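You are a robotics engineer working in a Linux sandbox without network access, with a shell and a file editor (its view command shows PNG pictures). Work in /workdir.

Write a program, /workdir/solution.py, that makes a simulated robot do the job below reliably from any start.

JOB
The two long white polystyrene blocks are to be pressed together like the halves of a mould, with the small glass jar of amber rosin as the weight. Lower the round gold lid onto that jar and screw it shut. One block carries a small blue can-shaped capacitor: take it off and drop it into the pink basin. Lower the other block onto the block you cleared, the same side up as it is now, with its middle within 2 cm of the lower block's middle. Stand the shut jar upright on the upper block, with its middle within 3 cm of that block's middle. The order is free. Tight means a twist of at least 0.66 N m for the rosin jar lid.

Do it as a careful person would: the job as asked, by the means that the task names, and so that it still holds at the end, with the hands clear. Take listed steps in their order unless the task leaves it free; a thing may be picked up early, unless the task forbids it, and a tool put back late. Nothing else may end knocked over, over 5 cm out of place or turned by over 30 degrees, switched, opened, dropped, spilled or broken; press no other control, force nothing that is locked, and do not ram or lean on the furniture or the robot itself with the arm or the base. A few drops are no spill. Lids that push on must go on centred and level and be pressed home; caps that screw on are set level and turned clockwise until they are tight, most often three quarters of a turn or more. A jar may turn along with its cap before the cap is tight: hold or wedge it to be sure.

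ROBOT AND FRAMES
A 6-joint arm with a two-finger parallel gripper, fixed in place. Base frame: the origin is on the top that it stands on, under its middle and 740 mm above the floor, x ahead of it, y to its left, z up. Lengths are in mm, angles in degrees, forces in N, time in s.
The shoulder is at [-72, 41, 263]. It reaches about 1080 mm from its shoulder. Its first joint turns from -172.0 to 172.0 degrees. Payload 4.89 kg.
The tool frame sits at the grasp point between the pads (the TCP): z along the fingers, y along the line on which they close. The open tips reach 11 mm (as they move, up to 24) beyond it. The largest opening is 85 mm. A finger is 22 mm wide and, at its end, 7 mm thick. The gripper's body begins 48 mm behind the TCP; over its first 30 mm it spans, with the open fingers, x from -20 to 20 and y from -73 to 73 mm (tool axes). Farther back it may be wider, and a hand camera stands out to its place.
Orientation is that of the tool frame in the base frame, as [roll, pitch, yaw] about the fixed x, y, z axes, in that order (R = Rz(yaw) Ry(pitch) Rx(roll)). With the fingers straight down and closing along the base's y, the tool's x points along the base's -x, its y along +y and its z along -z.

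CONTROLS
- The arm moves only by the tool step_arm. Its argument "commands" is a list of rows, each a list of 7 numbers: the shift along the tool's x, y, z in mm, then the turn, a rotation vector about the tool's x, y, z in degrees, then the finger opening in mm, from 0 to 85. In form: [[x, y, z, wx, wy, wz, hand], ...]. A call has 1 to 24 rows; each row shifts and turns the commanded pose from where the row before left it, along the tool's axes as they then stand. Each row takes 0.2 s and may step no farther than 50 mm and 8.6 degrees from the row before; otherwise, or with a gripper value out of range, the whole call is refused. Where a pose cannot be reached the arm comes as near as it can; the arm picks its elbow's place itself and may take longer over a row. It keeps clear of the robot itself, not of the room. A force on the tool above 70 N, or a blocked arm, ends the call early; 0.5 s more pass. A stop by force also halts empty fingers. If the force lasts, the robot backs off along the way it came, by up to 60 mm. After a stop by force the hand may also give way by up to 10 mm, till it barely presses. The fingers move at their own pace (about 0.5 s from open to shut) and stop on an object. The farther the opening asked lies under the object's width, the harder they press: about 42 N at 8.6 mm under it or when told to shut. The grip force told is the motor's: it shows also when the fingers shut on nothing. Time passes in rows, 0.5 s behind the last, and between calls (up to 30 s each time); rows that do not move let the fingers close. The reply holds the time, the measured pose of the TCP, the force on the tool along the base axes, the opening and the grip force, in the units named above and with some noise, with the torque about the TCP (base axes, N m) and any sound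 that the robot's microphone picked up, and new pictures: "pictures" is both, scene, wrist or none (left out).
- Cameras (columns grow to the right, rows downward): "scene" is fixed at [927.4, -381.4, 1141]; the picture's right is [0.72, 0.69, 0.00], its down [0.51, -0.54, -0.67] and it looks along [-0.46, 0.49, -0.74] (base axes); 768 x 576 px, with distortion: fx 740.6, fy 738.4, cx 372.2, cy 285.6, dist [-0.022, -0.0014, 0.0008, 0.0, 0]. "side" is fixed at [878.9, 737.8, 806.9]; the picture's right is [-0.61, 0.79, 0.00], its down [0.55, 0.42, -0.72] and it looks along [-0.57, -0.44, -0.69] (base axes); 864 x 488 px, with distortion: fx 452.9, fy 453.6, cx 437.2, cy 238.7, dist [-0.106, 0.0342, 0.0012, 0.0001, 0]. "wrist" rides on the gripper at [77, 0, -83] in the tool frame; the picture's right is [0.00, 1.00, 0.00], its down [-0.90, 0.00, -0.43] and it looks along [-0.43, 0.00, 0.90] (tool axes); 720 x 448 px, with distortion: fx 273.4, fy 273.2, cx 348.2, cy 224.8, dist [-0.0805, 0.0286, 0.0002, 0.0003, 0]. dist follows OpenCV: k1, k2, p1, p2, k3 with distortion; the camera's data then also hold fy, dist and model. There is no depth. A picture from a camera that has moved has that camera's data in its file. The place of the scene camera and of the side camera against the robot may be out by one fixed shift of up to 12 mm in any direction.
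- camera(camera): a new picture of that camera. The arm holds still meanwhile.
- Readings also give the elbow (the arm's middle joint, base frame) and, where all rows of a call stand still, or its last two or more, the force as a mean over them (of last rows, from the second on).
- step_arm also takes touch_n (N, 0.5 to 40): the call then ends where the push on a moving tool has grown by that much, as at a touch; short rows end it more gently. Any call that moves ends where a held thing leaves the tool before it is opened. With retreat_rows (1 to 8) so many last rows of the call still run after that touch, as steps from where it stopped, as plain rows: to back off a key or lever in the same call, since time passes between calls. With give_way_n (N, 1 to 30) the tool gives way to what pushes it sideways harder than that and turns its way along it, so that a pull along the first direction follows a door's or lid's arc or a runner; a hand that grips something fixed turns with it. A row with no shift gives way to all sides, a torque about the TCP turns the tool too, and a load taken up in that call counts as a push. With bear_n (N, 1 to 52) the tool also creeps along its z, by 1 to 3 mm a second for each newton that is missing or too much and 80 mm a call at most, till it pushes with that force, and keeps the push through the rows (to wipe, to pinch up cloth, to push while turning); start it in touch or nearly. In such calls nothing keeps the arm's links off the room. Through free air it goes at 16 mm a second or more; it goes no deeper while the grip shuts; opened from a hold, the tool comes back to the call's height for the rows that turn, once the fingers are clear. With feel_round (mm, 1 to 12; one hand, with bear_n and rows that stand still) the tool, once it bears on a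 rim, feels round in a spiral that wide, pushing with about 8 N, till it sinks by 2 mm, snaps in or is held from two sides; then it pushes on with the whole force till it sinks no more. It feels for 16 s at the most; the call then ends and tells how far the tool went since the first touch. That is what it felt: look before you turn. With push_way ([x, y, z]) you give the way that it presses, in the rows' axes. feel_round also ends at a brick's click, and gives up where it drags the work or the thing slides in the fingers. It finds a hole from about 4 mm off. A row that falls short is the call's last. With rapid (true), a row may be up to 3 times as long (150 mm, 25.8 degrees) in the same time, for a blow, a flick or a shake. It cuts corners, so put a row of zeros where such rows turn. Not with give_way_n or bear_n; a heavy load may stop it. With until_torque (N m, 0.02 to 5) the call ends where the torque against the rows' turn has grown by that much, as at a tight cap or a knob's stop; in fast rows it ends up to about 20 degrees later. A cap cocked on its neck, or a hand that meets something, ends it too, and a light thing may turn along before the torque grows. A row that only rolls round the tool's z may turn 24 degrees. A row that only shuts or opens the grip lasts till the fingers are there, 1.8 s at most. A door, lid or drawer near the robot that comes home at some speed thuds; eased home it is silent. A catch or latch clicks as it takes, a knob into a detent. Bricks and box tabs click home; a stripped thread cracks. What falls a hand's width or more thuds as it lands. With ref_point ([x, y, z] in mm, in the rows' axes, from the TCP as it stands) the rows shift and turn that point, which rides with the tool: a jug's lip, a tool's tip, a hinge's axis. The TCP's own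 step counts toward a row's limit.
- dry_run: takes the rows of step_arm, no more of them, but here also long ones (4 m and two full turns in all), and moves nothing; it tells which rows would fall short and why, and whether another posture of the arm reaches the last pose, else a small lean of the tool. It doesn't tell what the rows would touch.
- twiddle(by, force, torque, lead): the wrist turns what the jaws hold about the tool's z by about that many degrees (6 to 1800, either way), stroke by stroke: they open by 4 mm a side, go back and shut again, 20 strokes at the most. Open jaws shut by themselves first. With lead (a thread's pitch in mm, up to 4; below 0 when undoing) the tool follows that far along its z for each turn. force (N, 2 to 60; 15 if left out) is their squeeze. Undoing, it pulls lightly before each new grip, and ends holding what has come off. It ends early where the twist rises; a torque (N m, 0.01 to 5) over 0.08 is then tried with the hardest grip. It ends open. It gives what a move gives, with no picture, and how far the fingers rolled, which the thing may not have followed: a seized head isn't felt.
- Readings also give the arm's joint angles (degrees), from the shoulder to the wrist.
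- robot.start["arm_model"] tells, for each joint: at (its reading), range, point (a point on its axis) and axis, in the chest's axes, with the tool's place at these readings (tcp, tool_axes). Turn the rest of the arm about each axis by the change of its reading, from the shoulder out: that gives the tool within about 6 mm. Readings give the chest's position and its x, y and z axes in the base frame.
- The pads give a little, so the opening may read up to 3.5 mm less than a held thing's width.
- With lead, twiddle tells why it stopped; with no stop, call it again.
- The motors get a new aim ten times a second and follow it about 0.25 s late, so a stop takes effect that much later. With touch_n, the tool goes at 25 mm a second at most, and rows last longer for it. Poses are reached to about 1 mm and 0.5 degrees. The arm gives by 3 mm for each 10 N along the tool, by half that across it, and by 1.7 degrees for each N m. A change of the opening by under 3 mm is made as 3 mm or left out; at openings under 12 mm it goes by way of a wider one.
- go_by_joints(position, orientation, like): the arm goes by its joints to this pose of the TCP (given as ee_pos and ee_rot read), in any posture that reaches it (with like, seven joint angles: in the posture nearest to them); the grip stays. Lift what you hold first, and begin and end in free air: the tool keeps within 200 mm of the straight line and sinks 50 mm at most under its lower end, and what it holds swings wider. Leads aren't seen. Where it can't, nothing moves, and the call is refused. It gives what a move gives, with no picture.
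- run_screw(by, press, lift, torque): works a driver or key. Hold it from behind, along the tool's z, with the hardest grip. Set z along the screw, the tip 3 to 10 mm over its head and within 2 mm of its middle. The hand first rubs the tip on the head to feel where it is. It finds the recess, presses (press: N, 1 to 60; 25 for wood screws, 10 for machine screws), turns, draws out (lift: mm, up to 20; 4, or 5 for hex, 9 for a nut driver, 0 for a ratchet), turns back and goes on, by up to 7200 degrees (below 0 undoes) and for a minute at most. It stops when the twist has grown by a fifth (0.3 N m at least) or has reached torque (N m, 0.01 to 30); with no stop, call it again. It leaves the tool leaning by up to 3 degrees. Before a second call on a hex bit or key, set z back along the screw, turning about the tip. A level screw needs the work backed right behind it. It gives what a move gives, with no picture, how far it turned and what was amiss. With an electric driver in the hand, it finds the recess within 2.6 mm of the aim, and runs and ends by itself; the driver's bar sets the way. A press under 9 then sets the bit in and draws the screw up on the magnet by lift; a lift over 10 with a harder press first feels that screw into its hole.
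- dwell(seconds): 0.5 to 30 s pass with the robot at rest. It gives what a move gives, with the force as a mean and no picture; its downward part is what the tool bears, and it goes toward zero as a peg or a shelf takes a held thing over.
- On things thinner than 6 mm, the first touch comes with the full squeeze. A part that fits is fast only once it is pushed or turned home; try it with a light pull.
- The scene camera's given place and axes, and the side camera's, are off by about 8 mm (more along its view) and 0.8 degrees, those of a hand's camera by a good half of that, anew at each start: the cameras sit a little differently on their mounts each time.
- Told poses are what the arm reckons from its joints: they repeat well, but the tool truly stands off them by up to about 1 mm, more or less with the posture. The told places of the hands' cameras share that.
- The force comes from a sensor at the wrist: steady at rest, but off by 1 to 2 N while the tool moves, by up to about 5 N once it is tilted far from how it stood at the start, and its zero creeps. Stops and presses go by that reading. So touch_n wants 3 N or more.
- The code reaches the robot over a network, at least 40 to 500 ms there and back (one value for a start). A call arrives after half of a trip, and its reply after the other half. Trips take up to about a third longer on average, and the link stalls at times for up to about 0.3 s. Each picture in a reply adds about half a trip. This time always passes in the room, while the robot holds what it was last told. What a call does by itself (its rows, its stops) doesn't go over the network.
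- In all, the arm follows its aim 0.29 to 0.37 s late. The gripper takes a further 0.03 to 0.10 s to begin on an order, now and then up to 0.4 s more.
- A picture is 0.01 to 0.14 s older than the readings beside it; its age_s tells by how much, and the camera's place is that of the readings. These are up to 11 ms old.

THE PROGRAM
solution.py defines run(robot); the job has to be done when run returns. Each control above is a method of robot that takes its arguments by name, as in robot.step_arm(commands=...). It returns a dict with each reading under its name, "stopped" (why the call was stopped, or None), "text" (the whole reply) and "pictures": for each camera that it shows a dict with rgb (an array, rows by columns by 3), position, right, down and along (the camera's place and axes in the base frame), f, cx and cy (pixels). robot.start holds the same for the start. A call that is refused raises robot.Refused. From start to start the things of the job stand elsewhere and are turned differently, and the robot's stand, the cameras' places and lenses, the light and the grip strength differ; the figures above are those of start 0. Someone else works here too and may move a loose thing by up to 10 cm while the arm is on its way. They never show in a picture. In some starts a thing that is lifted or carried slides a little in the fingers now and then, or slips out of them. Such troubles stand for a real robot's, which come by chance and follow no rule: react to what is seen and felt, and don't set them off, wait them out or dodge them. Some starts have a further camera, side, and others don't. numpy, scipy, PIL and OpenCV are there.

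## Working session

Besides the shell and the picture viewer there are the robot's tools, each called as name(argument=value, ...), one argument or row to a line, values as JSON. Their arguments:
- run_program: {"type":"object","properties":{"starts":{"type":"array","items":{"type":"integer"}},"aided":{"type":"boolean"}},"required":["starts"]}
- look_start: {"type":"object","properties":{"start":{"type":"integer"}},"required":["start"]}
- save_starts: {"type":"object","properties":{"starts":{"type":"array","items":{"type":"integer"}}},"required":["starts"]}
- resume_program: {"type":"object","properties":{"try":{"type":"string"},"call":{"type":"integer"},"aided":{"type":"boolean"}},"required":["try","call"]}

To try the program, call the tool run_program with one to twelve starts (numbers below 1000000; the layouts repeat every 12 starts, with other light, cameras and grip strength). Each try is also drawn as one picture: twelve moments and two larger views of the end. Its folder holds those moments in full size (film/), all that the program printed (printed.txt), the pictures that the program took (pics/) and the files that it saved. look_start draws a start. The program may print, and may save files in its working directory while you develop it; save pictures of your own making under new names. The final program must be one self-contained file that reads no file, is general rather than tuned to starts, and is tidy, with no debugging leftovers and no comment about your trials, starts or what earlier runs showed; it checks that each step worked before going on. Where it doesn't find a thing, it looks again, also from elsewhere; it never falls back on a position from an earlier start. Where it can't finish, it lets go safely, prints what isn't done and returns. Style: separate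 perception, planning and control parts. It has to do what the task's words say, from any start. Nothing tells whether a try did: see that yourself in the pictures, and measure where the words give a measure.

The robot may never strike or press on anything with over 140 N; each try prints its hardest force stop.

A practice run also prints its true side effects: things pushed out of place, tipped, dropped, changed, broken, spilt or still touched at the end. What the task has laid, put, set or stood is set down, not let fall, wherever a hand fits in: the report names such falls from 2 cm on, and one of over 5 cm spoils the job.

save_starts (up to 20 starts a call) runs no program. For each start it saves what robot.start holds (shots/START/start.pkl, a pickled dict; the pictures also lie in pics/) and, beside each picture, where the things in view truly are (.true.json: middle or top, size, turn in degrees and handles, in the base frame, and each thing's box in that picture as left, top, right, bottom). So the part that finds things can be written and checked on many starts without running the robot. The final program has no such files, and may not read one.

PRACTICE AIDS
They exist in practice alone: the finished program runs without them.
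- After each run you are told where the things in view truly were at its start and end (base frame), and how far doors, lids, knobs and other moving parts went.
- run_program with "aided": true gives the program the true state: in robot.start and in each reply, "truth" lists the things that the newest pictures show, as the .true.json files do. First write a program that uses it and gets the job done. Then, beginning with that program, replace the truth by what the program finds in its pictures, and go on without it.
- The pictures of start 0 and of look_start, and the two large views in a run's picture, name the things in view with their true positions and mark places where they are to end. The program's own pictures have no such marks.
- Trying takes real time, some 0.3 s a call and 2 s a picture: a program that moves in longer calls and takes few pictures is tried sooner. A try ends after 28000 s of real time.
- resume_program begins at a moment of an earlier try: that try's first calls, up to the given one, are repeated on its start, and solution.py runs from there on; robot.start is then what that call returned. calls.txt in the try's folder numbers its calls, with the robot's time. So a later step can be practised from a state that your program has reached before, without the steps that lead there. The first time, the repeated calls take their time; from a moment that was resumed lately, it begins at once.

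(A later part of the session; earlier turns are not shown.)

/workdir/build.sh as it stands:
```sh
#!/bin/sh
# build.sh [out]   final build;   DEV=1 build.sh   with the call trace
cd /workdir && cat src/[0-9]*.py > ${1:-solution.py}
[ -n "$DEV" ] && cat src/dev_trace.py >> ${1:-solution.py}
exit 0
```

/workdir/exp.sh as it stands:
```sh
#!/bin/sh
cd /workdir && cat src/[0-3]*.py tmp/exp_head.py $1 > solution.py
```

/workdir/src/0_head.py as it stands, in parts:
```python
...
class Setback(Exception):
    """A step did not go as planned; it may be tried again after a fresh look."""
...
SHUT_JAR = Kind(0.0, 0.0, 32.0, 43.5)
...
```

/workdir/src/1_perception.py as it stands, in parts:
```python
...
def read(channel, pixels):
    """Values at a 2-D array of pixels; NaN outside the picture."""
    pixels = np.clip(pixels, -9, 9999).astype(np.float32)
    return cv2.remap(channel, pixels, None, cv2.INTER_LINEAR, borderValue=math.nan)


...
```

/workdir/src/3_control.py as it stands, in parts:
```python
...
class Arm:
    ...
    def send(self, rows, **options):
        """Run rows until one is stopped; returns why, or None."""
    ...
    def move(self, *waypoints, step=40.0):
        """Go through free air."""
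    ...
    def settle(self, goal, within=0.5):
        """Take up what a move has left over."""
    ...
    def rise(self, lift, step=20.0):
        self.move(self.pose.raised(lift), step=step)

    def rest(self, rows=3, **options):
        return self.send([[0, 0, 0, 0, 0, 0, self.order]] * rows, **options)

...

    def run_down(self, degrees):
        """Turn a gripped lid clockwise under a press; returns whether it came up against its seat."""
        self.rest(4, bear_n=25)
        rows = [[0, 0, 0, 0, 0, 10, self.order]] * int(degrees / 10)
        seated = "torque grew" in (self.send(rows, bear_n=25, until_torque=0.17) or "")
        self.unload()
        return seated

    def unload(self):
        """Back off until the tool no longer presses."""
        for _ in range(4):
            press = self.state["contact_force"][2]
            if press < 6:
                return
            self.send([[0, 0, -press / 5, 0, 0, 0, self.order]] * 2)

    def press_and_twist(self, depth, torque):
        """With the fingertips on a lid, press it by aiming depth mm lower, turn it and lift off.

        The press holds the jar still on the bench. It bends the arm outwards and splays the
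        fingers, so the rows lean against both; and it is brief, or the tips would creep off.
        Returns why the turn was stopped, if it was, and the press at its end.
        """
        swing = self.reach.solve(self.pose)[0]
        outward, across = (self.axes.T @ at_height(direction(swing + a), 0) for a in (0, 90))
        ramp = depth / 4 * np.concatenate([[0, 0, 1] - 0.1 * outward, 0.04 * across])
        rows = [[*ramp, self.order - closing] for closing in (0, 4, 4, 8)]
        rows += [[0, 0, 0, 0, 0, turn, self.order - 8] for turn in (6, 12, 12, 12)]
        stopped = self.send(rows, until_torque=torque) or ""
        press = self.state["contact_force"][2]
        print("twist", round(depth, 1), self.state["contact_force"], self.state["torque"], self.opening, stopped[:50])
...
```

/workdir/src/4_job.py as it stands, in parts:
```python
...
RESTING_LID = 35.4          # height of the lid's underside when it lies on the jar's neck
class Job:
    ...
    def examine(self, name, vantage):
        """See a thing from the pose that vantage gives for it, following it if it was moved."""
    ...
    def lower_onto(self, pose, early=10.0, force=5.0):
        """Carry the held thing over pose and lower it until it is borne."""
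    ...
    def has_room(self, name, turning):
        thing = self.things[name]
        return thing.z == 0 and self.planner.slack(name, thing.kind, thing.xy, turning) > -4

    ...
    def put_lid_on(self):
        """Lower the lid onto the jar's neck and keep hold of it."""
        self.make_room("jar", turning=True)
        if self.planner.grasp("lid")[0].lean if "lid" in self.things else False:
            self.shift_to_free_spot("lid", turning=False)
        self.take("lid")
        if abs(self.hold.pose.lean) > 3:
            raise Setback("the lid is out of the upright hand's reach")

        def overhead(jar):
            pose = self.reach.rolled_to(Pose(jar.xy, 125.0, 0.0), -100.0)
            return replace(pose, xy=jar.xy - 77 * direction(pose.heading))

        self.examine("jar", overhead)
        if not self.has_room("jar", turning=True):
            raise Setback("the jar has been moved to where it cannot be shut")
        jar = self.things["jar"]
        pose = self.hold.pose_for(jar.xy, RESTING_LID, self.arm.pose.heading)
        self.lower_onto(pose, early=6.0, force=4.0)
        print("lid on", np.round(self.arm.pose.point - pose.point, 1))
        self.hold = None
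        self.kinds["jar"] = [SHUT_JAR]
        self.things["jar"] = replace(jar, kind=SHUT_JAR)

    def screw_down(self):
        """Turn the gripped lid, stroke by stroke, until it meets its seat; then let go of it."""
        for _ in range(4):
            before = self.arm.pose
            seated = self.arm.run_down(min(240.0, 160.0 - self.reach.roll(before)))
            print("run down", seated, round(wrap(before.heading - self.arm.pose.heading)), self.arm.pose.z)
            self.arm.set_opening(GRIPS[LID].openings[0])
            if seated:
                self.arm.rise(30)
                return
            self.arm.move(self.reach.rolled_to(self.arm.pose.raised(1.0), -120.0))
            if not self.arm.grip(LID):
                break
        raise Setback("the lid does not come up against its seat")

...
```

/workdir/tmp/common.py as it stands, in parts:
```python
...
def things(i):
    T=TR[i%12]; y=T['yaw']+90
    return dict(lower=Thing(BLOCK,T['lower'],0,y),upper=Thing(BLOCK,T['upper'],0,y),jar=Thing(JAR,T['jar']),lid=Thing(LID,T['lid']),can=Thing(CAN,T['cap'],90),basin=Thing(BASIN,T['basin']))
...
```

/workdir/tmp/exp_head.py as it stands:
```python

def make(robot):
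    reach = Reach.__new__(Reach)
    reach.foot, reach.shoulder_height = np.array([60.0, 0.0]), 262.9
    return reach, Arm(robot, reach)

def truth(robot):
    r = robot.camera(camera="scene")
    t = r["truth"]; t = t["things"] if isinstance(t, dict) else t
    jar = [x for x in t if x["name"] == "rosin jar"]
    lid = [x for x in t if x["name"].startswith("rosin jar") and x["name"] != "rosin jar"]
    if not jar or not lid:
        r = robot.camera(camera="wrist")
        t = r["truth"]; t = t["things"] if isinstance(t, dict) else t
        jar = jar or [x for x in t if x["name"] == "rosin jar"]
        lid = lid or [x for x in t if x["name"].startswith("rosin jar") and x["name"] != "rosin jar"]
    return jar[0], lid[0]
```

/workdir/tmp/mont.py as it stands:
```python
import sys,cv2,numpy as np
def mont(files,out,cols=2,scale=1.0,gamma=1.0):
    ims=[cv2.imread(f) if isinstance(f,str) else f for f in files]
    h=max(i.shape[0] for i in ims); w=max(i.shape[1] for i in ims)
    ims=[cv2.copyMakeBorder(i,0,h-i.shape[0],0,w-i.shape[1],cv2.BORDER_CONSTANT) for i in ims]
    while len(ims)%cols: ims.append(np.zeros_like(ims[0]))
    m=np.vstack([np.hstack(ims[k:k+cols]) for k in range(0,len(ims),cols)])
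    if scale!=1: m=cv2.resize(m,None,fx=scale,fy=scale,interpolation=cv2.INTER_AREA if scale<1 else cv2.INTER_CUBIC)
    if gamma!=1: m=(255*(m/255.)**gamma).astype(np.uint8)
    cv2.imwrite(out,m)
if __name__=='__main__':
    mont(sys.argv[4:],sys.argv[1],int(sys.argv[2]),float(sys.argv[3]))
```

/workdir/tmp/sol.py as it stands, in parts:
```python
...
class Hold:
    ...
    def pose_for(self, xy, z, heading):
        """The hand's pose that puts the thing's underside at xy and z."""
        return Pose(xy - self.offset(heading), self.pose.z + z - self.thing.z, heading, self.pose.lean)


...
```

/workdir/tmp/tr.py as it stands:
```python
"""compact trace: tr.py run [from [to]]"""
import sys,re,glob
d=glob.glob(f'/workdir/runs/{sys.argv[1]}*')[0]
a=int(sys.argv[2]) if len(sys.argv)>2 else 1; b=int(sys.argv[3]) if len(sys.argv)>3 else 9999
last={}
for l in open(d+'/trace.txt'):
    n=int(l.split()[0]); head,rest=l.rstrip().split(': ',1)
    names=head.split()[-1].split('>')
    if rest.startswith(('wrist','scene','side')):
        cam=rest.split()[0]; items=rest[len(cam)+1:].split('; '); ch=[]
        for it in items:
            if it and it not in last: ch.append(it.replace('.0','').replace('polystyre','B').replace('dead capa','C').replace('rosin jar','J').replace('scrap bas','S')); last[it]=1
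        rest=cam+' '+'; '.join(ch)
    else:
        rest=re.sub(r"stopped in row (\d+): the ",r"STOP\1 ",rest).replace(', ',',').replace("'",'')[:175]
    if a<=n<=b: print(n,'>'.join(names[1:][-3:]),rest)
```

resume_program(
  try="022_start4",
  call=51,
  aided=true,
)

```text
start 4: the program ran to its end; ended at 254 s after 134 calls; force stops 0; side effects: rosin jar/cap is still touched; picture: runs/023_start4/film.png
truly, at the start (base frame, mm): rosin jar middle [469.0, 533.0, 21.0], turned -53.0 degrees; dead capacitor middle [368.0, 368.0, 108.0], turned -135.0 degrees; scrap basin middle [392.0, -24.0, 52.0], turned -135.0 degrees; polystyrene packing block middle [276.0, 286.0, 45.0], turned -135.0 degrees; polystyrene packing block middle [368.0, 368.0, 45.0], turned -135.0 degrees
truly, at the end (base frame, mm): rosin jar middle [469.0, 534.0, 21.0], turned -53.0 degrees; dead capacitor middle [362.0, -37.0, 22.0], turned 107.0 degrees; scrap basin middle [392.0, -24.0, 52.0], turned -135.0 degrees; polystyrene packing block middle [276.0, 286.0, 45.0], turned -135.0 degrees; polystyrene packing block middle [368.0, 368.0, 45.0], turned -135.0 degrees; rosin jar lid middle [471.0, 532.0, 48.0], turned -24.0 degrees; memory stick middle [483.0, 250.0, 35.0], turned -135.0 degrees; usb hub middle [463.0, 230.0, 9.0], turned -135.0 degrees; reversing camera lead middle [747.0, 347.0, 4.0]; up arrow key middle [788.0, 369.0, 14.0], slid to -0.0 (shut 0.0, open 1.0); enter key middle [798.0, 381.0, 14.0], slid to -0.0 (shut 0.0, open 1.0); slash key middle [789.0, 360.0, 14.0], slid to -0.0 (shut 0.0, open 1.0); forward arrow key middle [799.0, 371.0, 14.0], slid to -0.0 (shut 0.0, open 1.0); close bracket key middle [791.0, 350.0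, 14.0], slid to -0.0 (shut 0.0, open 1.0); quote key middle [800.0, 362.0, 14.0], slid to -0.0 (shut 0.0, open 1.0); back arrow key middle [810.0, 373.0, 14.0], slid to -0.0 (shut 0.0, open 1.0)
truly, parts that move: up arrow key slides from 0 (shut) to 1 (open) mm: -0 at the start, -0 to -0 on the way, -0 at the end; slash key slides from 0 (shut) to 1 (open) mm: -0 at the start, -0 to -0 on the way, -0 at the end; close bracket key slides from 0 (shut) to 1 (open) mm: -0 at the start, -0 to -0 on the way, -0 at the end; enter key slides from 0 (shut) to 1 (open) mm: -0 at the start, -0 to -0 on the way, -0 at the end; equals key slides from 0 (shut) to 1 (open) mm: -0 at the start, -0 to -0 on the way, -0 at the end; lamp switch slides from 0 (shut) to 12 (open) mm: 12 at the start, 12 to 12 on the way, 12 at the end; forward arrow key slides from 0 (shut) to 1 (open) mm: -0 at the start, -0 to -0 on the way, -0 at the end; quote key slides from 0 (shut) to 1 (open) mm: -0 at the start, -0 to -0 on the way, -0 at the end
[469.0, 533.0, 21.0] [470.0, 533.0, 54.0] Pose(xy=array([469.4, 533.6]), z=69.6, heading=-38.800523596914786, lean=0.30000045691835836)
(-2.0, 2.1)X61.0  (-1.2, 3.1)X60.9  (-0.6, 2.3)X61.1  ( 0.8, 2.2)X60.9  ( 2.6, 2.3)X61.1 [469.0, 533.0, 21.0]
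(-1.9, 1.6)X61.2  (-0.8, 1.0)X60.9  ( 0.2, 0.9)X61.1  ( 1.1, 0.2)X61.2  ( 1.8, 1.2)X61.0 [469.0, 533.0, 21.0]
(-1.6,-0.1) 57.1  (-1.0, 0.7) 57.0  (-0.2, 0.1) 58.2  ( 0.2, 0.3) 57.3  ( 2.0, 0.5)X60.8 [469.0, 534.0, 21.0]
(-1.8,-0.9)X60.9  (-1.1,-0.2) 57.1  ( 0.1,-1.1)X60.8  ( 1.0,-0.3)X60.8  ( 1.8,-0.6)X60.7 [469.0, 534.0, 21.0]
(-1.6,-1.5)X60.8  (-1.3,-1.5)X61.0  (-0.3,-2.1)X60.7  ( 0.9,-1.9)X60.9  ( 1.6,-1.3)X60.9 [469.0, 534.0, 21.0]
```

```bash
cd /workdir && cat > tmp/exp6.py <<'E'

def run(robot):
    reach, arm = make(robot)
    arm.order = 48.0
    base = replace(arm.pose, z=64.0, lean=0.0)
    for off in ((1.5, 0), (0, 2.0), (-2.5, 0), (0, -3), (2.5, 2.5), (-1.3, 1.0), (3, -3)):
        jar, lid = truth(robot)
        c = np.array(jar["centre"][:2]) + [-0.7, 0.5]
        pose = replace(base, xy=c + off)
        arm.move(pose, step=5)
        arm.settle(pose, 0.5)
        arm.send([[0, 0, 1.0, 0, 0, 0, arm.order]] * 6, touch_n=3.0)
        p0, t0 = arm.pose, arm.state["time_s"]
        arm.send([[0, 0, 0, 0, 0, 0, arm.order]] * 3, bear_n=8, feel_round=4)
        s = arm.state
        j2, l2 = truth(robot)
        print(off, "z0", p0.z, "->", np.round(arm.pose.point - p0.point, 1), "dt", round(s["time_s"] - t0, 1), s["contact_force"], "jar", np.array(j2["centre"]) - jar["centre"], "lid-jar", np.array(l2["centre"]) - j2["centre"], l2["tilt"], "|", s["stopped"], "|", [l for l in s["text"].splitlines() if "felt" in l or "feel" in l or "sank" in l][:1])
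        arm.unload()
        arm.move(replace(arm.pose, z=64.0), step=3)
        j3, l3 = truth(robot)
        if j3["centre"][2] > 22:
            print("jar lifted", j3, l3)
            break
    print(s["text"])
E
./exp.sh tmp/exp6.py
```

```text
(no output)
```

resume_program(
  try="022_start4",
  call=51,
  aided=true,
)

```text
start 4: the program ran to its end; ended at 108 s after 10 calls; force stops 0; side effects: rosin jar/cap is still touched; picture: runs/024_start4/film.png
truly, at the start (base frame, mm): rosin jar middle [469.0, 533.0, 21.0], turned -53.0 degrees; dead capacitor middle [368.0, 368.0, 108.0], turned -135.0 degrees; scrap basin middle [392.0, -24.0, 52.0], turned -135.0 degrees; polystyrene packing block middle [276.0, 286.0, 45.0], turned -135.0 degrees; polystyrene packing block middle [368.0, 368.0, 45.0], turned -135.0 degrees
truly, at the end (base frame, mm): rosin jar middle [468.0, 533.0, 29.0], turned -52.0 degrees; dead capacitor middle [362.0, -37.0, 22.0], turned 107.0 degrees; scrap basin middle [392.0, -24.0, 52.0], turned -135.0 degrees; polystyrene packing block middle [276.0, 286.0, 45.0], turned -135.0 degrees; polystyrene packing block middle [368.0, 368.0, 45.0], turned -135.0 degrees; rosin jar lid middle [468.0, 533.0, 48.0], turned -24.0 degrees; memory stick middle [483.0, 250.0, 35.0], turned -135.0 degrees; usb hub middle [463.0, 230.0, 9.0], turned -135.0 degrees; reversing camera lead middle [747.0, 347.0, 4.0]; up arrow key middle [788.0, 369.0, 14.0], slid to -0.0 (shut 0.0, open 1.0); enter key middle [798.0, 381.0, 14.0], slid to -0.0 (shut 0.0, open 1.0); slash key middle [789.0, 360.0, 14.0], slid to -0.0 (shut 0.0, open 1.0); forward arrow key middle [799.0, 371.0, 14.0], slid to -0.0 (shut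 0.0, open 1.0); close bracket key middle [791.0, 350.0, 14.0], slid to -0.0 (shut 0.0, open 1.0); quote key middle [800.0, 362.0, 14.0], slid to -0.0 (shut 0.0, open 1.0); back arrow key middle [810.0, 373.0, 14.0], slid to -0.0 (shut 0.0, open 1.0)
truly, parts that move: up arrow key slides from 0 (shut) to 1 (open) mm: -0 at the start, -0 to -0 on the way, -0 at the end; enter key slides from 0 (shut) to 1 (open) mm: -0 at the start, -0 to -0 on the way, -0 at the end; slash key slides from 0 (shut) to 1 (open) mm: -0 at the start, -0 to -0 on the way, -0 at the end; forward arrow key slides from 0 (shut) to 1 (open) mm: -0 at the start, -0 to -0 on the way, -0 at the end; close bracket key slides from 0 (shut) to 1 (open) mm: -0 at the start, -0 to -0 on the way, -0 at the end; quote key slides from 0 (shut) to 1 (open) mm: -0 at the start, -0 to -0 on the way, -0 at the end; back arrow key slides from 0 (shut) to 1 (open) mm: -0 at the start, -0 to -0 on the way, -0 at the end
(1.5, 0) z0 61.0 -> [-2.2  1.1 -5.7] dt 5.6 [-0.6, -0.4, 0.4] jar [-1.  0.  0.] lid-jar [ 0.  0. 19.] 0 | stopped in row 3: it sank and bears again, or is held from two sides; the commanded pose is now the measured one | ['stopped in row 3: it sank and bears again, or is held from two sides; the commanded pose is now the measured one']
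jar lifted {'name': 'rosin jar', 'centre': [468.0, 533.0, 29.0], 'size': [64.0, 64.0, 41.0], 'yaw': -52.0, 'tilt': 0, 'foot_top_z': [8.0, 49.0]} {'name': 'rosin jar lid', 'centre': [468.0, 533.0, 48.0], 'size': [57.0, 57.0, 9.0], 'yaw': -24.0, 'tilt': 0, 'foot_top_z': [44.0, 53.0]}
time_s: 105.7
ee_pos: [468.0, 534.0, 55.3]
ee_rot: [179.8, -0.3, -39.0]
contact_force: [-0.6, -0.4, 0.4]
mean force: [-0.58, -0.32, 7.06]
torque: [-0.03, -0.05, 0.0]
opening: 56.8
grasp_force: 39.9
joint angles: [41.2, 42.2, 0.0, 93.5, 135.5, 90.3, -99.7]
elbow: [270.0, 193.0, 577.9]
joints allow a turn about the tool's z of: [270.0, -70.0]
the tool went since the first touch: [-2.5, 1.2, -5.5]
chest position: [0.1, 0.0, 263.0]
chest axes: [[1.0, 0.0, 0.0], [0.0, 1.0, 0.0], [0.0, 0.0, 1.0]]
stopped in row 3: it sank and bears again, or is held from two sides; the commanded pose is now the measured one
```

```bash
cd /workdir && python - <<'E'
s=open('tmp/exp6.py').read()
s=s.replace("((1.5, 0), (0, 2.0), (-2.5, 0), (0, -3), (2.5, 2.5), (-1.3, 1.0), (3, -3))","((0, -3), (2.5, 2.5), (-2.5, 0), (0, 2.0), (-1.3, 1.0), (3, -3), (0, 0), (0, 1.2))")
s=s.replace(""", "|", [l for l in s["text"].splitlines() if "felt" in l or "feel" in l or "sank" in l][:1])""",")").replace('s["stopped"]','(s["stopped"] or "")[:60]')
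s=s.replace("""        arm.unload()
""","""        arm.send([[0, 0, 0, 0, 0, -10, arm.order]] * 4, bear_n=12)
        arm.unload()
""").replace("""    print(s["text"])""","").replace("base, xy=c + off","base, xy=c + off, heading=base.heading - 60")
open('tmp/exp6.py','w').write(s)
E
./exp.sh tmp/exp6.py
```

```text
(no output)
```

resume_program(
  try="022_start4",
  call=51,
  aided=true,
)

```text
start 4: the program ran to its end; ended at 109 s after 9 calls; force stops 0; side effects: rosin jar/cap is still touched; picture: runs/025_start4/film.png
truly, at the start (base frame, mm): rosin jar middle [469.0, 533.0, 21.0], turned -53.0 degrees; dead capacitor middle [368.0, 368.0, 108.0], turned -135.0 degrees; scrap basin middle [392.0, -24.0, 52.0], turned -135.0 degrees; polystyrene packing block middle [276.0, 286.0, 45.0], turned -135.0 degrees; polystyrene packing block middle [368.0, 368.0, 45.0], turned -135.0 degrees
truly, at the end (base frame, mm): rosin jar middle [471.0, 530.0, 28.0], turned -17.0 degrees; dead capacitor middle [362.0, -37.0, 22.0], turned 107.0 degrees; scrap basin middle [392.0, -24.0, 52.0], turned -135.0 degrees; polystyrene packing block middle [276.0, 286.0, 45.0], turned -135.0 degrees; polystyrene packing block middle [368.0, 368.0, 45.0], turned -135.0 degrees; rosin jar lid middle [471.0, 530.0, 48.0], turned -43.0 degrees; memory stick middle [483.0, 250.0, 35.0], turned -135.0 degrees; usb hub middle [463.0, 230.0, 9.0], turned -135.0 degrees; reversing camera lead middle [747.0, 347.0, 4.0]; up arrow key middle [788.0, 369.0, 14.0], slid to -0.0 (shut 0.0, open 1.0); enter key middle [798.0, 381.0, 14.0], slid to -0.0 (shut 0.0, open 1.0); slash key middle [789.0, 360.0, 14.0], slid to -0.0 (shut 0.0, open 1.0);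 forward arrow key middle [799.0, 371.0, 14.0], slid to -0.0 (shut 0.0, open 1.0); close bracket key middle [791.0, 350.0, 14.0], slid to -0.0 (shut 0.0, open 1.0); quote key middle [800.0, 362.0, 14.0], slid to -0.0 (shut 0.0, open 1.0); back arrow key middle [810.0, 373.0, 14.0], slid to -0.0 (shut 0.0, open 1.0)
truly, parts that move: up arrow key slides from 0 (shut) to 1 (open) mm: -0 at the start, -0 to -0 on the way, -0 at the end; enter key slides from 0 (shut) to 1 (open) mm: -0 at the start, -0 to -0 on the way, -0 at the end; slash key slides from 0 (shut) to 1 (open) mm: -0 at the start, -0 to -0 on the way, -0 at the end; forward arrow key slides from 0 (shut) to 1 (open) mm: -0 at the start, -0 to -0 on the way, -0 at the end; close bracket key slides from 0 (shut) to 1 (open) mm: -0 at the start, -0 to -0 on the way, -0 at the end; quote key slides from 0 (shut) to 1 (open) mm: -0 at the start, -0 to -0 on the way, -0 at the end; back arrow key slides from 0 (shut) to 1 (open) mm: -0 at the start, -0 to -0 on the way, -0 at the end
(0, -3) z0 60.6 -> [ 1.9  0.1 -5.3] dt 4.8 [-0.1, 0.2, 0.2] jar [ 1. -3.  0.] lid-jar [ 0.  0. 19.] 0 | stopped in row 3: it sank and bears again, or is held from t
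jar lifted {'name': 'rosin jar', 'centre': [471.0, 530.0, 28.0], 'size': [64.0, 64.0, 41.0], 'yaw': -17.0, 'tilt': 0, 'foot_top_z': [8.0, 49.0]} {'name': 'rosin jar lid', 'centre': [471.0, 530.0, 48.0], 'size': [57.0, 57.0, 9.0], 'yaw': -43.0, 'tilt': 0, 'foot_top_z': [43.0, 52.0]}
```

```bash
cd /workdir && ls runs/022_start4/pics | grep png | tr '\n' ' '; python tmp/mont.py tmp/m.png 2 1 runs/022_start4/pics/043_wrist.png runs/022_start4/pics/049_wrist.png runs/022_start4/pics/058_wrist.png runs/022_start4/pics/032_wrist.png
```

```text
000_scene.png 000_side.png 000_wrist.png 001_wrist.png 002_wrist.png 004_wrist.png 007_wrist.png 009_wrist.png 012_wrist.png 014_wrist.png 017_wrist.png 019_wrist.png 022_wrist.png 023_scene.png 024_side.png 025_wrist.png 027_wrist.png 030_wrist.png 032_wrist.png 039_wrist.png 049_wrist.png 052_wrist.png 054_wrist.png 062_wrist.png 073_wrist.png 079_wrist.png 082_scene.png 083_side.png 084_wrist.png 086_wrist.png 089_wrist.png 091_wrist.png 094_wrist.png 096_wrist.png 099_wrist.png 101_wrist.png 104_wrist.png 106_wrist.png 107_scene.png 108_side.png 109_wrist.png 111_wrist.png 113_wrist.png 116_wrist.png 118_wrist.png 120_wrist.png [ WARN:0@0.009] global loadsave.cpp:275 findDecoder imread_('runs/022_start4/pics/043_wrist.png'): can't open/read file: check file path/integrity
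[ WARN:0@0.020] global loadsave.cpp:275 findDecoder imread_('runs/022_start4/pics/058_wrist.png'): can't open/read file: check file path/integrity
Traceback (most recent call last):
  File "/workdir/tmp/mont.py", line 12, in <module>
    mont(sys.argv[4:],sys.argv[1],int(sys.argv[2]),float(sys.argv[3]))
    ~~~~^^^^^^^^^^^^^^^^^^^^^^^^^^^^^^^^^^^^^^^^^^^^^^^^^^^^^^^^^^^^^^
  File "/workdir/tmp/mont.py", line 4, in mont
    h=max(i.shape[0] for i in ims); w=max(i.shape[1] for i in ims)
  File "/workdir/tmp/mont.py", line 4, in <genexpr>
    h=max(i.shape[0] for i in ims); w=max(i.shape[1] for i in ims)
          ^^^^^^^
AttributeError: 'NoneType' object has no attribute 'shape'
```

```bash
cd /workdir && python tmp/mont.py tmp/m.png 2 1 runs/022_start4/pics/054_wrist.png runs/022_start4/pics/062_wrist.png runs/022_start4/pics/073_wrist.png runs/022_start4/pics/039_wrist.png
```

```text
(no output)
```

View /workdir/tmp/m.png

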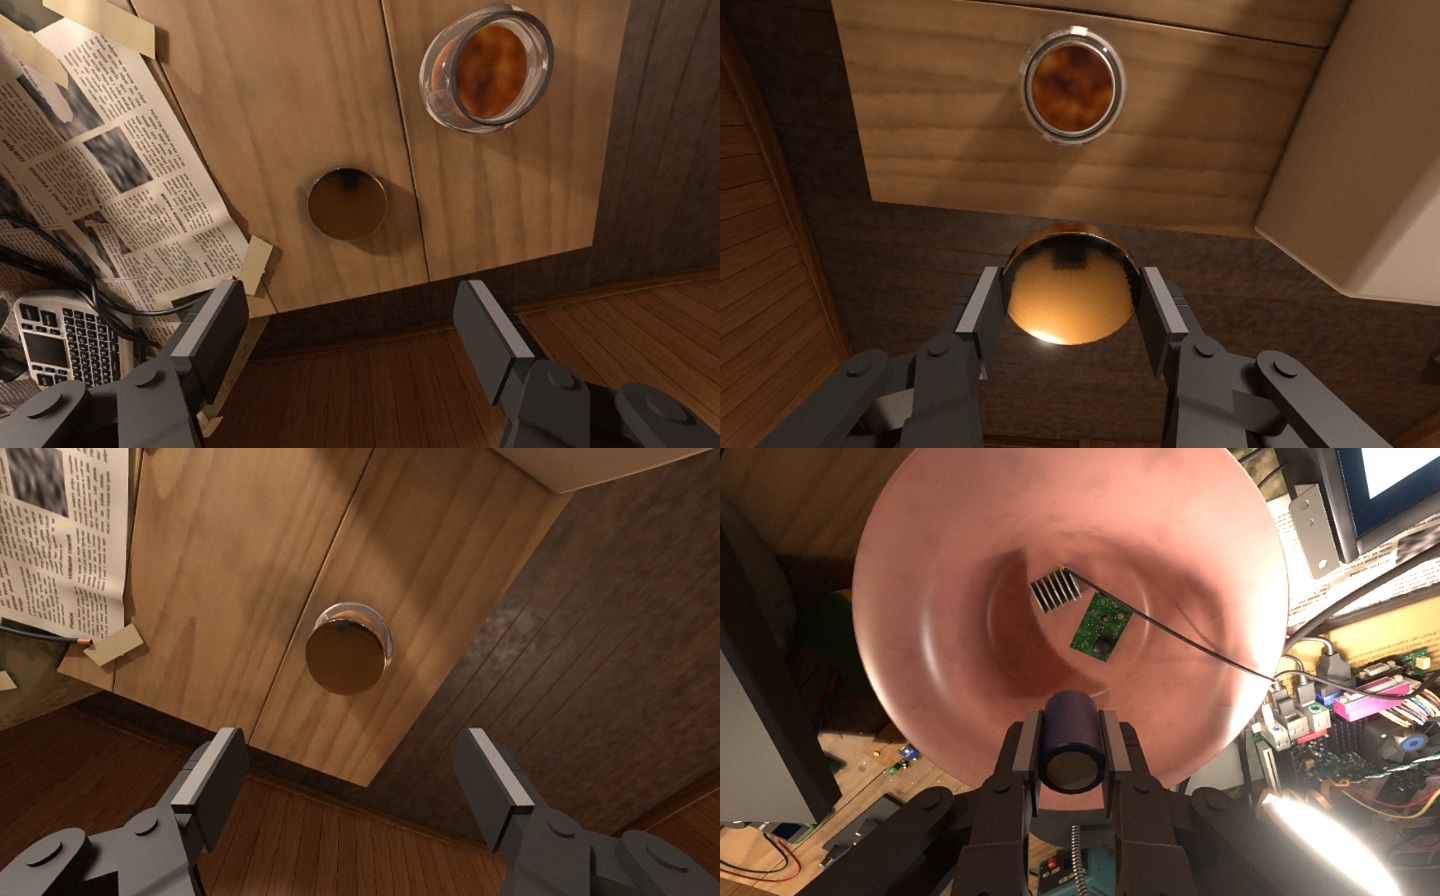

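```bash
cd /workdir
python - <<'E'
p='src/3_control.py'; s=open(p).read()
s=s.replace('''    def run_down(self, degrees):''','''    def feel_round(self):
        """Circle with a light press until the held lid drops over the neck on whose rim it lies."""
        self.rest(3, bear_n=8, feel_round=4)
        print("feel", self.state["stopped"])
        self.unload()

    def run_down(self, degrees):''')
open(p,'w').write(s)
p='src/4_job.py'; s=open(p).read()
a=s.index('        self.examine("jar", overhead)'); b=s.index('    def screw_down')
s=s[:a]+'''        for _ in range(4):
            self.examine("jar", overhead)
            if not self.has_room("jar", turning=True):
                raise Setback("the jar has been moved to where it cannot be shut")
            jar = self.things["jar"]
            pose = self.hold.pose_for(jar.xy, RESTING_LID, self.arm.pose.heading)
            self.lower_onto(pose, early=10.0, force=3.5)
            print("lid on", np.round(self.arm.pose.point - pose.point, 1))
            if self.arm.pose.z > pose.z + 2:
                self.arm.feel_round()
                print("lid on", np.round(self.arm.pose.point - pose.point, 1))
            if self.arm.pose.z < pose.z + 2:
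                self.hold = None
                self.kinds["jar"] = [SHUT_JAR]
                self.things["jar"] = replace(jar, kind=SHUT_JAR)
                return
            self.arm.rise(20)
        raise Setback("the lid does not drop over the jar's neck")

'''+s[b:]
open(p,'w').write(s)
E
DEV=1 ./build.sh
```

```text
(no output)
```

run_program(
  starts=[4,7,2,10],
  aided=true,
)

```text
start 4: the program ran to its end; ended at 305 s after 181 calls; force stops 4, the hardest at 73 N; side effects: none; picture: runs/026_start4/film.png
truly, at the start (base frame, mm): rosin jar middle [469.0, 533.0, 21.0], turned -53.0 degrees; dead capacitor middle [368.0, 368.0, 108.0], turned -135.0 degrees; scrap basin middle [392.0, -24.0, 52.0], turned -135.0 degrees; polystyrene packing block middle [276.0, 286.0, 45.0], turned -135.0 degrees; polystyrene packing block middle [368.0, 368.0, 45.0], turned -135.0 degrees
truly, at the end (base frame, mm): rosin jar middle [461.0, 543.0, 21.0], turned 72.0 degrees; dead capacitor middle [361.0, -37.0, 22.0], turned 107.0 degrees; scrap basin middle [392.0, -24.0, 52.0], turned -135.0 degrees; polystyrene packing block middle [276.0, 286.0, 45.0], turned -135.0 degrees; polystyrene packing block middle [368.0, 368.0, 45.0], turned -135.0 degrees; black wire offcut middle [491.0, -11.0, 63.0]; memory stick middle [483.0, 250.0, 35.0], turned -135.0 degrees; hub cable middle [497.0, 50.0, 7.0]; usb hub middle [463.0, 230.0, 9.0], turned -135.0 degrees; touch screen middle [642.0, 160.0, 25.0], turned -139.0 degrees; screen cable middle [550.0, 38.0, 7.0]; touch screen cable middle [559.0, 23.0, 11.0]; old heat sink middle [378.0, 12.0, 13.0], turned -150.0 degrees; scrap circuit board middle [424.0, -24.0, 9.0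], turned -110.0 degrees; touch screen usb plug middle [637.0, -65.0, 34.0], turned -147.0 degrees; sound jack plug middle [605.0, -95.0, 40.0], turned -147.0 degrees
truly, parts that move: up arrow key slides from 0 (shut) to 1 (open) mm: -0 at the start, -0 to -0 on the way, -0 at the end; slash key slides from 0 (shut) to 1 (open) mm: -0 at the start, -0 to -0 on the way, -0 at the end; close bracket key slides from 0 (shut) to 1 (open) mm: -0 at the start, -0 to -0 on the way, -0 at the end; enter key slides from 0 (shut) to 1 (open) mm: -0 at the start, -0 to -0 on the way, -0 at the end; equals key slides from 0 (shut) to 1 (open) mm: -0 at the start, -0 to -0 on the way, -0 at the end; lamp switch slides from 0 (shut) to 12 (open) mm: 12 at the start, 12 to 12 on the way, 12 at the end; forward arrow key slides from 0 (shut) to 1 (open) mm: -0 at the start, -0 to -0 on the way, -0 at the end; quote key slides from 0 (shut) to 1 (open) mm: -0 at the start, -0 to -0 on the way, -0 at the end
mount [-0.93  0.13  8.96  0.04 -0.08 -0.23] 0.95 ['lower block', 'upper block', 'capacitor', 'jar', 'lid']
litter 3784.0 4100.0
lid on [-0.5  0.1  5.4]
feel stopped in row 3: it sank and bears again, or is held from two sides; the commanded pose is now the measured one
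lid on [-2.7 -0.1 -0.2]
run down True 85 54.1
top -0.4
twist 20.0 [-0.8, -0.1, 39.7] [-0.18, -0.06, 0.13] 35.6 
top -0.2
twist 33.5 [0.1, 0.9, 4.8] [0.07, -0.15, 0.0] 36.0 stopped in row 6: the force on the tool passed its
top -0.1
twist 32.0 [0.4, 1.6, 63.5] [-0.17, -0.06, 0.61] 40.8 
top -0.4
twist 33.5 [0.1, 1.3, 4.5] [0.02, -0.11, -0.01] 36.4 stopped in row 6: the force on the tool passed its
top -0.5
twist 32.0 [-0.9, -0.6, 64.6] [-0.19, -0.07, 0.64] 41.6 
top -0.5
twist 33.0 [0.4, 1.5, 5.6] [-0.03, -0.02, -0.02] 36.4 stopped in row 6: the force on the tool passed its
top -0.5
twist 31.5 [-1.4, -0.3, 62.6] [-0.09, 0.05, 0.6] 41.2 
top -0.4
twist 33.4 [-0.6, 0.4, 66.4] [-0.07, 0.05, 0.62] 41.6 
top -0.1
twist 33.5 [-0.4, 1.8, 5.8] [-0.1, -0.11, 0.0] 36.8 stopped in row 6: the force on the tool passed its
top -0.1
twist 32.0 [-1.5, -0.4, 65.4] [-0.16, 0.05, 0.55] 41.2 
shut_jar: the lid did not get tight
shut_jar: the lid is nowhere to be seen
shut_jar: the lid is nowhere to be seen
shut_jar: the lid is nowhere to be seen
Not done: screwing the lid tight on the jar; stacking the blocks; standing the jar on the blocks.

start 7: the program ran to its end; ended at 294 s after 157 calls; force stops 2, the hardest at 74 N; side effects: none; picture: runs/026_start7/film.png
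truly, at the start (base frame, mm): rosin jar middle [590.0, -715.0, 21.0], turned 136.0 degrees; dead capacitor middle [544.0, -544.0, 108.0], turned 135.0 degrees; scrap basin middle [152.0, -569.0, 52.0], turned 135.0 degrees; polystyrene packing block middle [301.0, -234.0, 45.0], turned 135.0 degrees; polystyrene packing block middle [544.0, -544.0, 45.0], turned 135.0 degrees; memory stick middle [426.0, -660.0, 35.0], turned 135.0 degrees; old heat sink middle [188.0, -554.0, 13.0], turned 120.0 degrees; black wire offcut middle [165.0, -668.0, 63.0]; usb hub middle [407.0, -640.0, 9.0], turned 135.0 degrees; sponge middle [124.0, -357.0, 16.0]; hub cable middle [226.0, -674.0, 7.0]; scrap circuit board middle [152.0, -600.0, 9.0], turned 160.0 degrees
truly, at the end (base frame, mm): rosin jar middle [632.0, -630.0, 21.0], turned -166.0 degrees; dead capacitor middle [136.0, -538.0, 22.0], turned 17.0 degrees; scrap basin middle [152.0, -569.0, 52.0], turned 135.0 degrees; polystyrene packing block middle [301.0, -234.0, 45.0], turned 135.0 degrees; polystyrene packing block middle [545.0, -544.0, 45.0], turned 135.0 degrees; rosin jar lid middle [632.0, -630.0, 39.0], turned 136.0 degrees; memory stick middle [426.0, -660.0, 35.0], turned 135.0 degrees; usb hub middle [407.0, -640.0, 9.0], turned 135.0 degrees; reversing camera lead middle [523.0, -924.0, 4.0]; up arrow key middle [546.0, -964.0, 14.0], slid to -0.0 (shut 0.0, open 1.0); touch screen middle [337.0, -819.0, 25.0], turned 131.0 degrees; slash key middle [536.0, -966.0, 14.0], slid to -0.0 (shut 0.0, open 1.0); enter key middle [558.0, -975.0, 14.0], slid to -0.0 (shut 0.0, open 1.0); close bracket key middle [527.0, -968.0, 14.0], slid to -0.0 (shut 0.0, open 1.0); forward arrow key middle [548.0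, -975.0, 14.0], slid to -0.0 (shut 0.0, open 1.0); equals key middle [517.0, -970.0, 14.0], slid to -0.0 (shut 0.0, open 1.0)
truly, parts that move: up arrow key slides from 0 (shut) to 1 (open) mm: -0 at the start, -0 to -0 on the way, -0 at the end; slash key slides from 0 (shut) to 1 (open) mm: -0 at the start, -0 to -0 on the way, -0 at the end; close bracket key slides from 0 (shut) to 1 (open) mm: -0 at the start, -0 to -0 on the way, -0 at the end; enter key slides from 0 (shut) to 1 (open) mm: -0 at the start, -0 to -0 on the way, -0 at the end; equals key slides from 0 (shut) to 1 (open) mm: -0 at the start, -0 to -0 on the way, -0 at the end; lamp switch slides from 0 (shut) to 12 (open) mm: 12 at the start, 12 to 12 on the way, 12 at the end; forward arrow key slides from 0 (shut) to 1 (open) mm: -0 at the start, -0 to -0 on the way, -0 at the end; quote key slides from 0 (shut) to 1 (open) mm: -0 at the start, -0 to -0 on the way, -0 at the end
mount [ 1.68 -2.9  -1.28 -0.12 -0.56 -0.3 ] 0.92 ['lower block', 'upper block', 'capacitor', 'jar', 'lid']
litter 3716.0 4040.0
lid on [0.4 1.  0.2]
run down True 87 54.2
top 0.0
twist 20.0 [-0.7, 0.1, 33.7] [-0.01, 0.01, 0.3] 36.7 
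top -0.3
twist 34.0 [-2.1, 0.1, 57.0] [0.04, 0.11, 0.59] 38.3 
top -0.1
twist 39.7 [-1.2, 1.9, 65.5] [0.11, 0.13, 0.69] 39.2 
top -0.3
twist 40.3 [2.0, -0.7, 20.7] [-0.07, -0.01, 0.12] 85.0 
top -0.4
twist 42.0 [0.5, 0.1, 1.3] [0.01, 0.08, 0.0] 41.9 stopped in row 6: the force on the tool passed its
top -0.2
twist 40.5 [-1.5, 1.0, 68.2] [-0.04, 0.06, 0.74] 40.0 
top -0.1
twist 39.5 [0.0, 0.0, 21.9] [-0.1, -0.04, 0.22] 85.0 
top -0.4
twist 42.0 [-0.2, 0.0, 5.5] [0.06, 0.07, -0.02] 34.0 stopped in row 6: the force on the tool passed its
top -0.2
twist 40.5 [-0.4, 1.1, 67.3] [0.03, -0.03, 0.71] 40.0 
top -0.3
twist 40.0 [0.0, 0.0, 67.3] [-0.07, 0.07, 0.68] 38.9 
shut_jar: the lid did not get tight
shut_jar: there is no room to grip the lid
shut_jar: there is no room to grip the lid
shut_jar: there is no room to grip the lid
Not done: screwing the lid tight on the jar; stacking the blocks; standing the jar on the blocks.

start 2: the program ran to its end; ended at 330 s after 178 calls; force stops 3, the hardest at 74 N; side effects: none; picture: runs/026_start2/film.png
truly, at the start (base frame, mm): rosin jar middle [960.0, 105.0, 21.0], turned -90.0 degrees; dead capacitor middle [770.0, 0.0, 108.0], turned 180.0 degrees; scrap basin middle [510.0, -295.0, 52.0], turned 180.0 degrees; polystyrene packing block middle [419.0, 35.0, 45.0], turned -180.0 degrees; polystyrene packing block middle [770.0, 0.0, 45.0], turned -180.0 degrees; lamp switch middle [355.0, -445.0, 33.0], slid to 12.0 (shut 0.0, open 12.0); gooseneck lamp middle [430.0, -490.0, 99.0], turned 180.0 degrees; relay board middle [240.0, -270.0, 10.0], turned -180.0 degrees; sponge middle [340.0, -165.0, 16.0]; black wire offcut middle [589.0, -355.0, 63.0]; old heat sink middle [525.0, -259.0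, 13.0], turned 165.0 degrees; scrap circuit board middle [532.0, -317.0, 9.0], turned -155.0 degrees; spliced wire with shrink sleeve middle [225.0, -172.0, 3.0], turned -166.0 degrees
truly, at the end (base frame, mm): rosin jar middle [906.0, 78.0, 21.0], turned 78.0 degrees; dead capacitor middle [476.0, -285.0, 22.0], turned 58.0 degrees; scrap basin middle [510.0, -295.0, 52.0], turned 180.0 degrees; polystyrene packing block middle [419.0, 35.0, 45.0], turned -180.0 degrees; polystyrene packing block middle [770.0, 0.0, 45.0], turned 180.0 degrees; rosin jar lid middle [906.0, 78.0, 39.0], turned 90.0 degrees; memory stick middle [768.0, -165.0, 35.0], turned 180.0 degrees; usb hub middle [740.0, -165.0, 9.0], turned 180.0 degrees
truly, parts that move: lamp switch slides from 0 (shut) to 12 (open) mm: 12 at the start, 12 to 12 on the way, 12 at the end; up arrow key slides from 0 (shut) to 1 (open) mm: -0 at the start, -0 to -0 on the way, -0 at the end; slash key slides from 0 (shut) to 1 (open) mm: -0 at the start, -0 to -0 on the way, -0 at the end; close bracket key slides from 0 (shut) to 1 (open) mm: -0 at the start, -0 to -0 on the way, -0 at the end; enter key slides from 0 (shut) to 1 (open) mm: -0 at the start, -0 to -0 on the way, -0 at the end; equals key slides from 0 (shut) to 1 (open) mm: -0 at the start, -0 to -0 on the way, -0 at the end; forward arrow key slides from 0 (shut) to 1 (open) mm: -0 at the start, -0 to -0 on the way, -0 at the end; quote key slides from 0 (shut) to 1 (open) mm: -0 at the start, -0 to -0 on the way, -0 at the end
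mount [-1.27 -0.65 -1.95 -0.19  0.37  0.08] 0.94 ['lower block', 'upper block', 'capacitor', 'jar', 'lid']
litter 3588.0 3896.0
shut_jar: the fingers did not get round the jar
lid on [ 0.9 -0.1  1. ]
run down True 22 49.3
top 0.9
twist 20.0 [-3.8, -3.0, 32.9] [-0.34, 0.21, 0.0] 45.1 
top 0.3
twist 34.0 [-4.2, -0.7, 55.6] [-0.17, 0.16, 0.2] 42.3 
top -0.3
twist 40.7 [-0.5, 0.5, 66.0] [0.02, 0.03, 0.63] 40.9 
top -0.3
twist 41.0 [1.0, -0.1, 8.2] [0.03, 0.1, -0.02] 31.8 stopped in row 6: the force on the tool passed its
top 0.0
twist 39.5 [-2.0, -0.3, 63.3] [0.04, 0.12, 0.54] 43.8 
top -0.4
twist 41.5 [0.0, -0.5, 5.3] [-0.06, -0.05, -0.02] 36.0 stopped in row 6: the force on the tool passed its
top 0.1
twist 40.0 [-0.2, -0.3, 68.2] [-0.04, 0.15, 0.66] 41.3 
top -0.2
twist 39.0 [0.0, -0.1, 63.2] [-0.04, 0.02, 0.67] 41.6 
top -0.1
twist 41.0 [0.9, -0.1, 4.7] [-0.01, -0.05, -0.06] 33.9 stopped in row 6: the force on the tool passed its
top -0.1
twist 39.5 [1.6, -0.4, 65.2] [-0.07, 0.05, 0.66] 41.3 
shut_jar: the lid did not get tight
shut_jar: there is no room to grip the lid
shut_jar: there is no room to grip the lid
Not done: screwing the lid tight on the jar; stacking the blocks; standing the jar on the blocks.

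start 10: the program ran to its end; ended at 372 s after 204 calls; force stops 1, the hardest at 71 N; side effects: none; picture: runs/026_start10/film.png
truly, at the start (base frame, mm): rosin jar middle [113.0, 644.0, 21.0], turned 175.0 degrees; dead capacitor middle [0.0, 520.0, 108.0], turned -90.0 degrees; scrap basin middle [295.0, 260.0, 52.0], turned -90.0 degrees; polystyrene packing block middle [2.0, 435.0, 45.0], turned -90.0 degrees; polystyrene packing block middle [0.0, 520.0, 45.0], turned -90.0 degrees; memory stick middle [165.0, 518.0, 35.0], turned -90.0 degrees; usb hub middle [165.0, 490.0, 9.0], turned -90.0 degrees
truly, at the end (base frame, mm): rosin jar middle [10.0, 643.0, 21.0], turned 171.0 degrees; dead capacitor middle [285.0, 226.0, 22.0], turned 148.0 degrees; scrap basin middle [295.0, 260.0, 52.0], turned -90.0 degrees; polystyrene packing block middle [2.0, 435.0, 45.0], turned -90.0 degrees; polystyrene packing block middle [0.0, 520.0, 45.0], turned -90.0 degrees; rosin jar lid middle [10.0, 643.0, 39.0], turned -86.0 degrees; memory stick middle [165.0, 518.0, 35.0], turned -90.0 degrees; usb hub middle [165.0, 490.0, 9.0], turned -90.0 degrees; reversing camera lead middle [284.0, 773.0, 4.0]; touch screen middle [341.0, 567.0, 25.0], turned -94.0 degrees; up arrow key middle [296.0, 818.0, 14.0], slid to -0.0 (shut 0.0, open 1.0); slash key middle [304.0, 812.0, 14.0], slid to -0.0 (shut 0.0, open 1.0); enter key middle [295.0, 834.0, 14.0], slid to -0.0 (shut 0.0, open 1.0); close bracket key middle [312.0, 807.0, 14.0], slid to -0.0 (shut 0.0, open 1.0); forward arrow key middle [303.0, 827.0, 14.0], slid to -0.0 (shut 0.0, open 1.0); equals key middle [320.0, 802.0, 14.0], slid to -0.0 (shut 0.0, open 1.0)
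truly, parts that move: up arrow key slides from 0 (shut) to 1 (open) mm: -0 at the start, -0 to -0 on the way, -0 at the end; slash key slides from 0 (shut) to 1 (open) mm: -0 at the start, -0 to -0 on the way, -0 at the end; close bracket key slides from 0 (shut) to 1 (open) mm: -0 at the start, -0 to -0 on the way, -0 at the end; enter key slides from 0 (shut) to 1 (open) mm: -0 at the start, -0 to -0 on the way, -0 at the end; equals key slides from 0 (shut) to 1 (open) mm: -0 at the start, -0 to -0 on the way, -0 at the end; lamp switch slides from 0 (shut) to 12 (open) mm: 12 at the start, 12 to 12 on the way, 12 at the end; forward arrow key slides from 0 (shut) to 1 (open) mm: -0 at the start, -0 to -0 on the way, -0 at the end; quote key slides from 0 (shut) to 1 (open) mm: -0 at the start, -0 to -0 on the way, -0 at the end
mount [-0.45 -2.22  2.16  0.01  0.52 -0.62] 0.93 ['lower block', 'upper block', 'capacitor', 'jar', 'lid']
litter 3804.0 4112.0
lid on [ 0.   0.1 -1. ]
run down True 96 53.4
top -0.1
twist 20.0 [-0.2, -3.4, 41.0] [0.05, 0.04, -0.02] 43.5 
top -0.2
twist 32.4 [0.1, -1.5, 5.5] [0.02, 0.02, 0.02] 34.3 stopped in row 6: the force on the tool passed its
top -0.4
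twist 30.9 [0.8, -1.5, 65.1] [-0.03, 0.15, 0.65] 40.5 
top -0.4
twist 31.6 [0.2, -1.1, 68.0] [-0.03, 0.14, 0.68] 38.4 
top -0.3
twist 30.9 [0.4, -1.7, 66.2] [0.06, 0.03, 0.65] 39.6 
top -0.4
twist 31.0 [0.1, -0.7, 66.3] [-0.04, 0.06, 0.66] 40.0 
top -0.3
twist 31.1 [0.2, -1.2, 66.3] [0.03, 0.03, 0.66] 40.5 
top -0.3
twist 31.2 [0.7, -0.9, 66.3] [-0.2, 0.05, 0.68] 40.8 
top -0.4
twist 31.3 [0.0, -1.1, 66.4] [0.03, -0.06, 0.66] 40.5 
top -0.2
twist 31.4 [-1.1, 0.3, 64.0] [-0.11, -0.01, 0.64] 43.5 
shut_jar: the lid did not get tight
shut_jar: the lid is nowhere to be seen
shut_jar: there is no room to grip the lid
shut_jar: there is no room to grip the lid
Not done: screwing the lid tight on the jar; stacking the blocks; standing the jar on the blocks.
```

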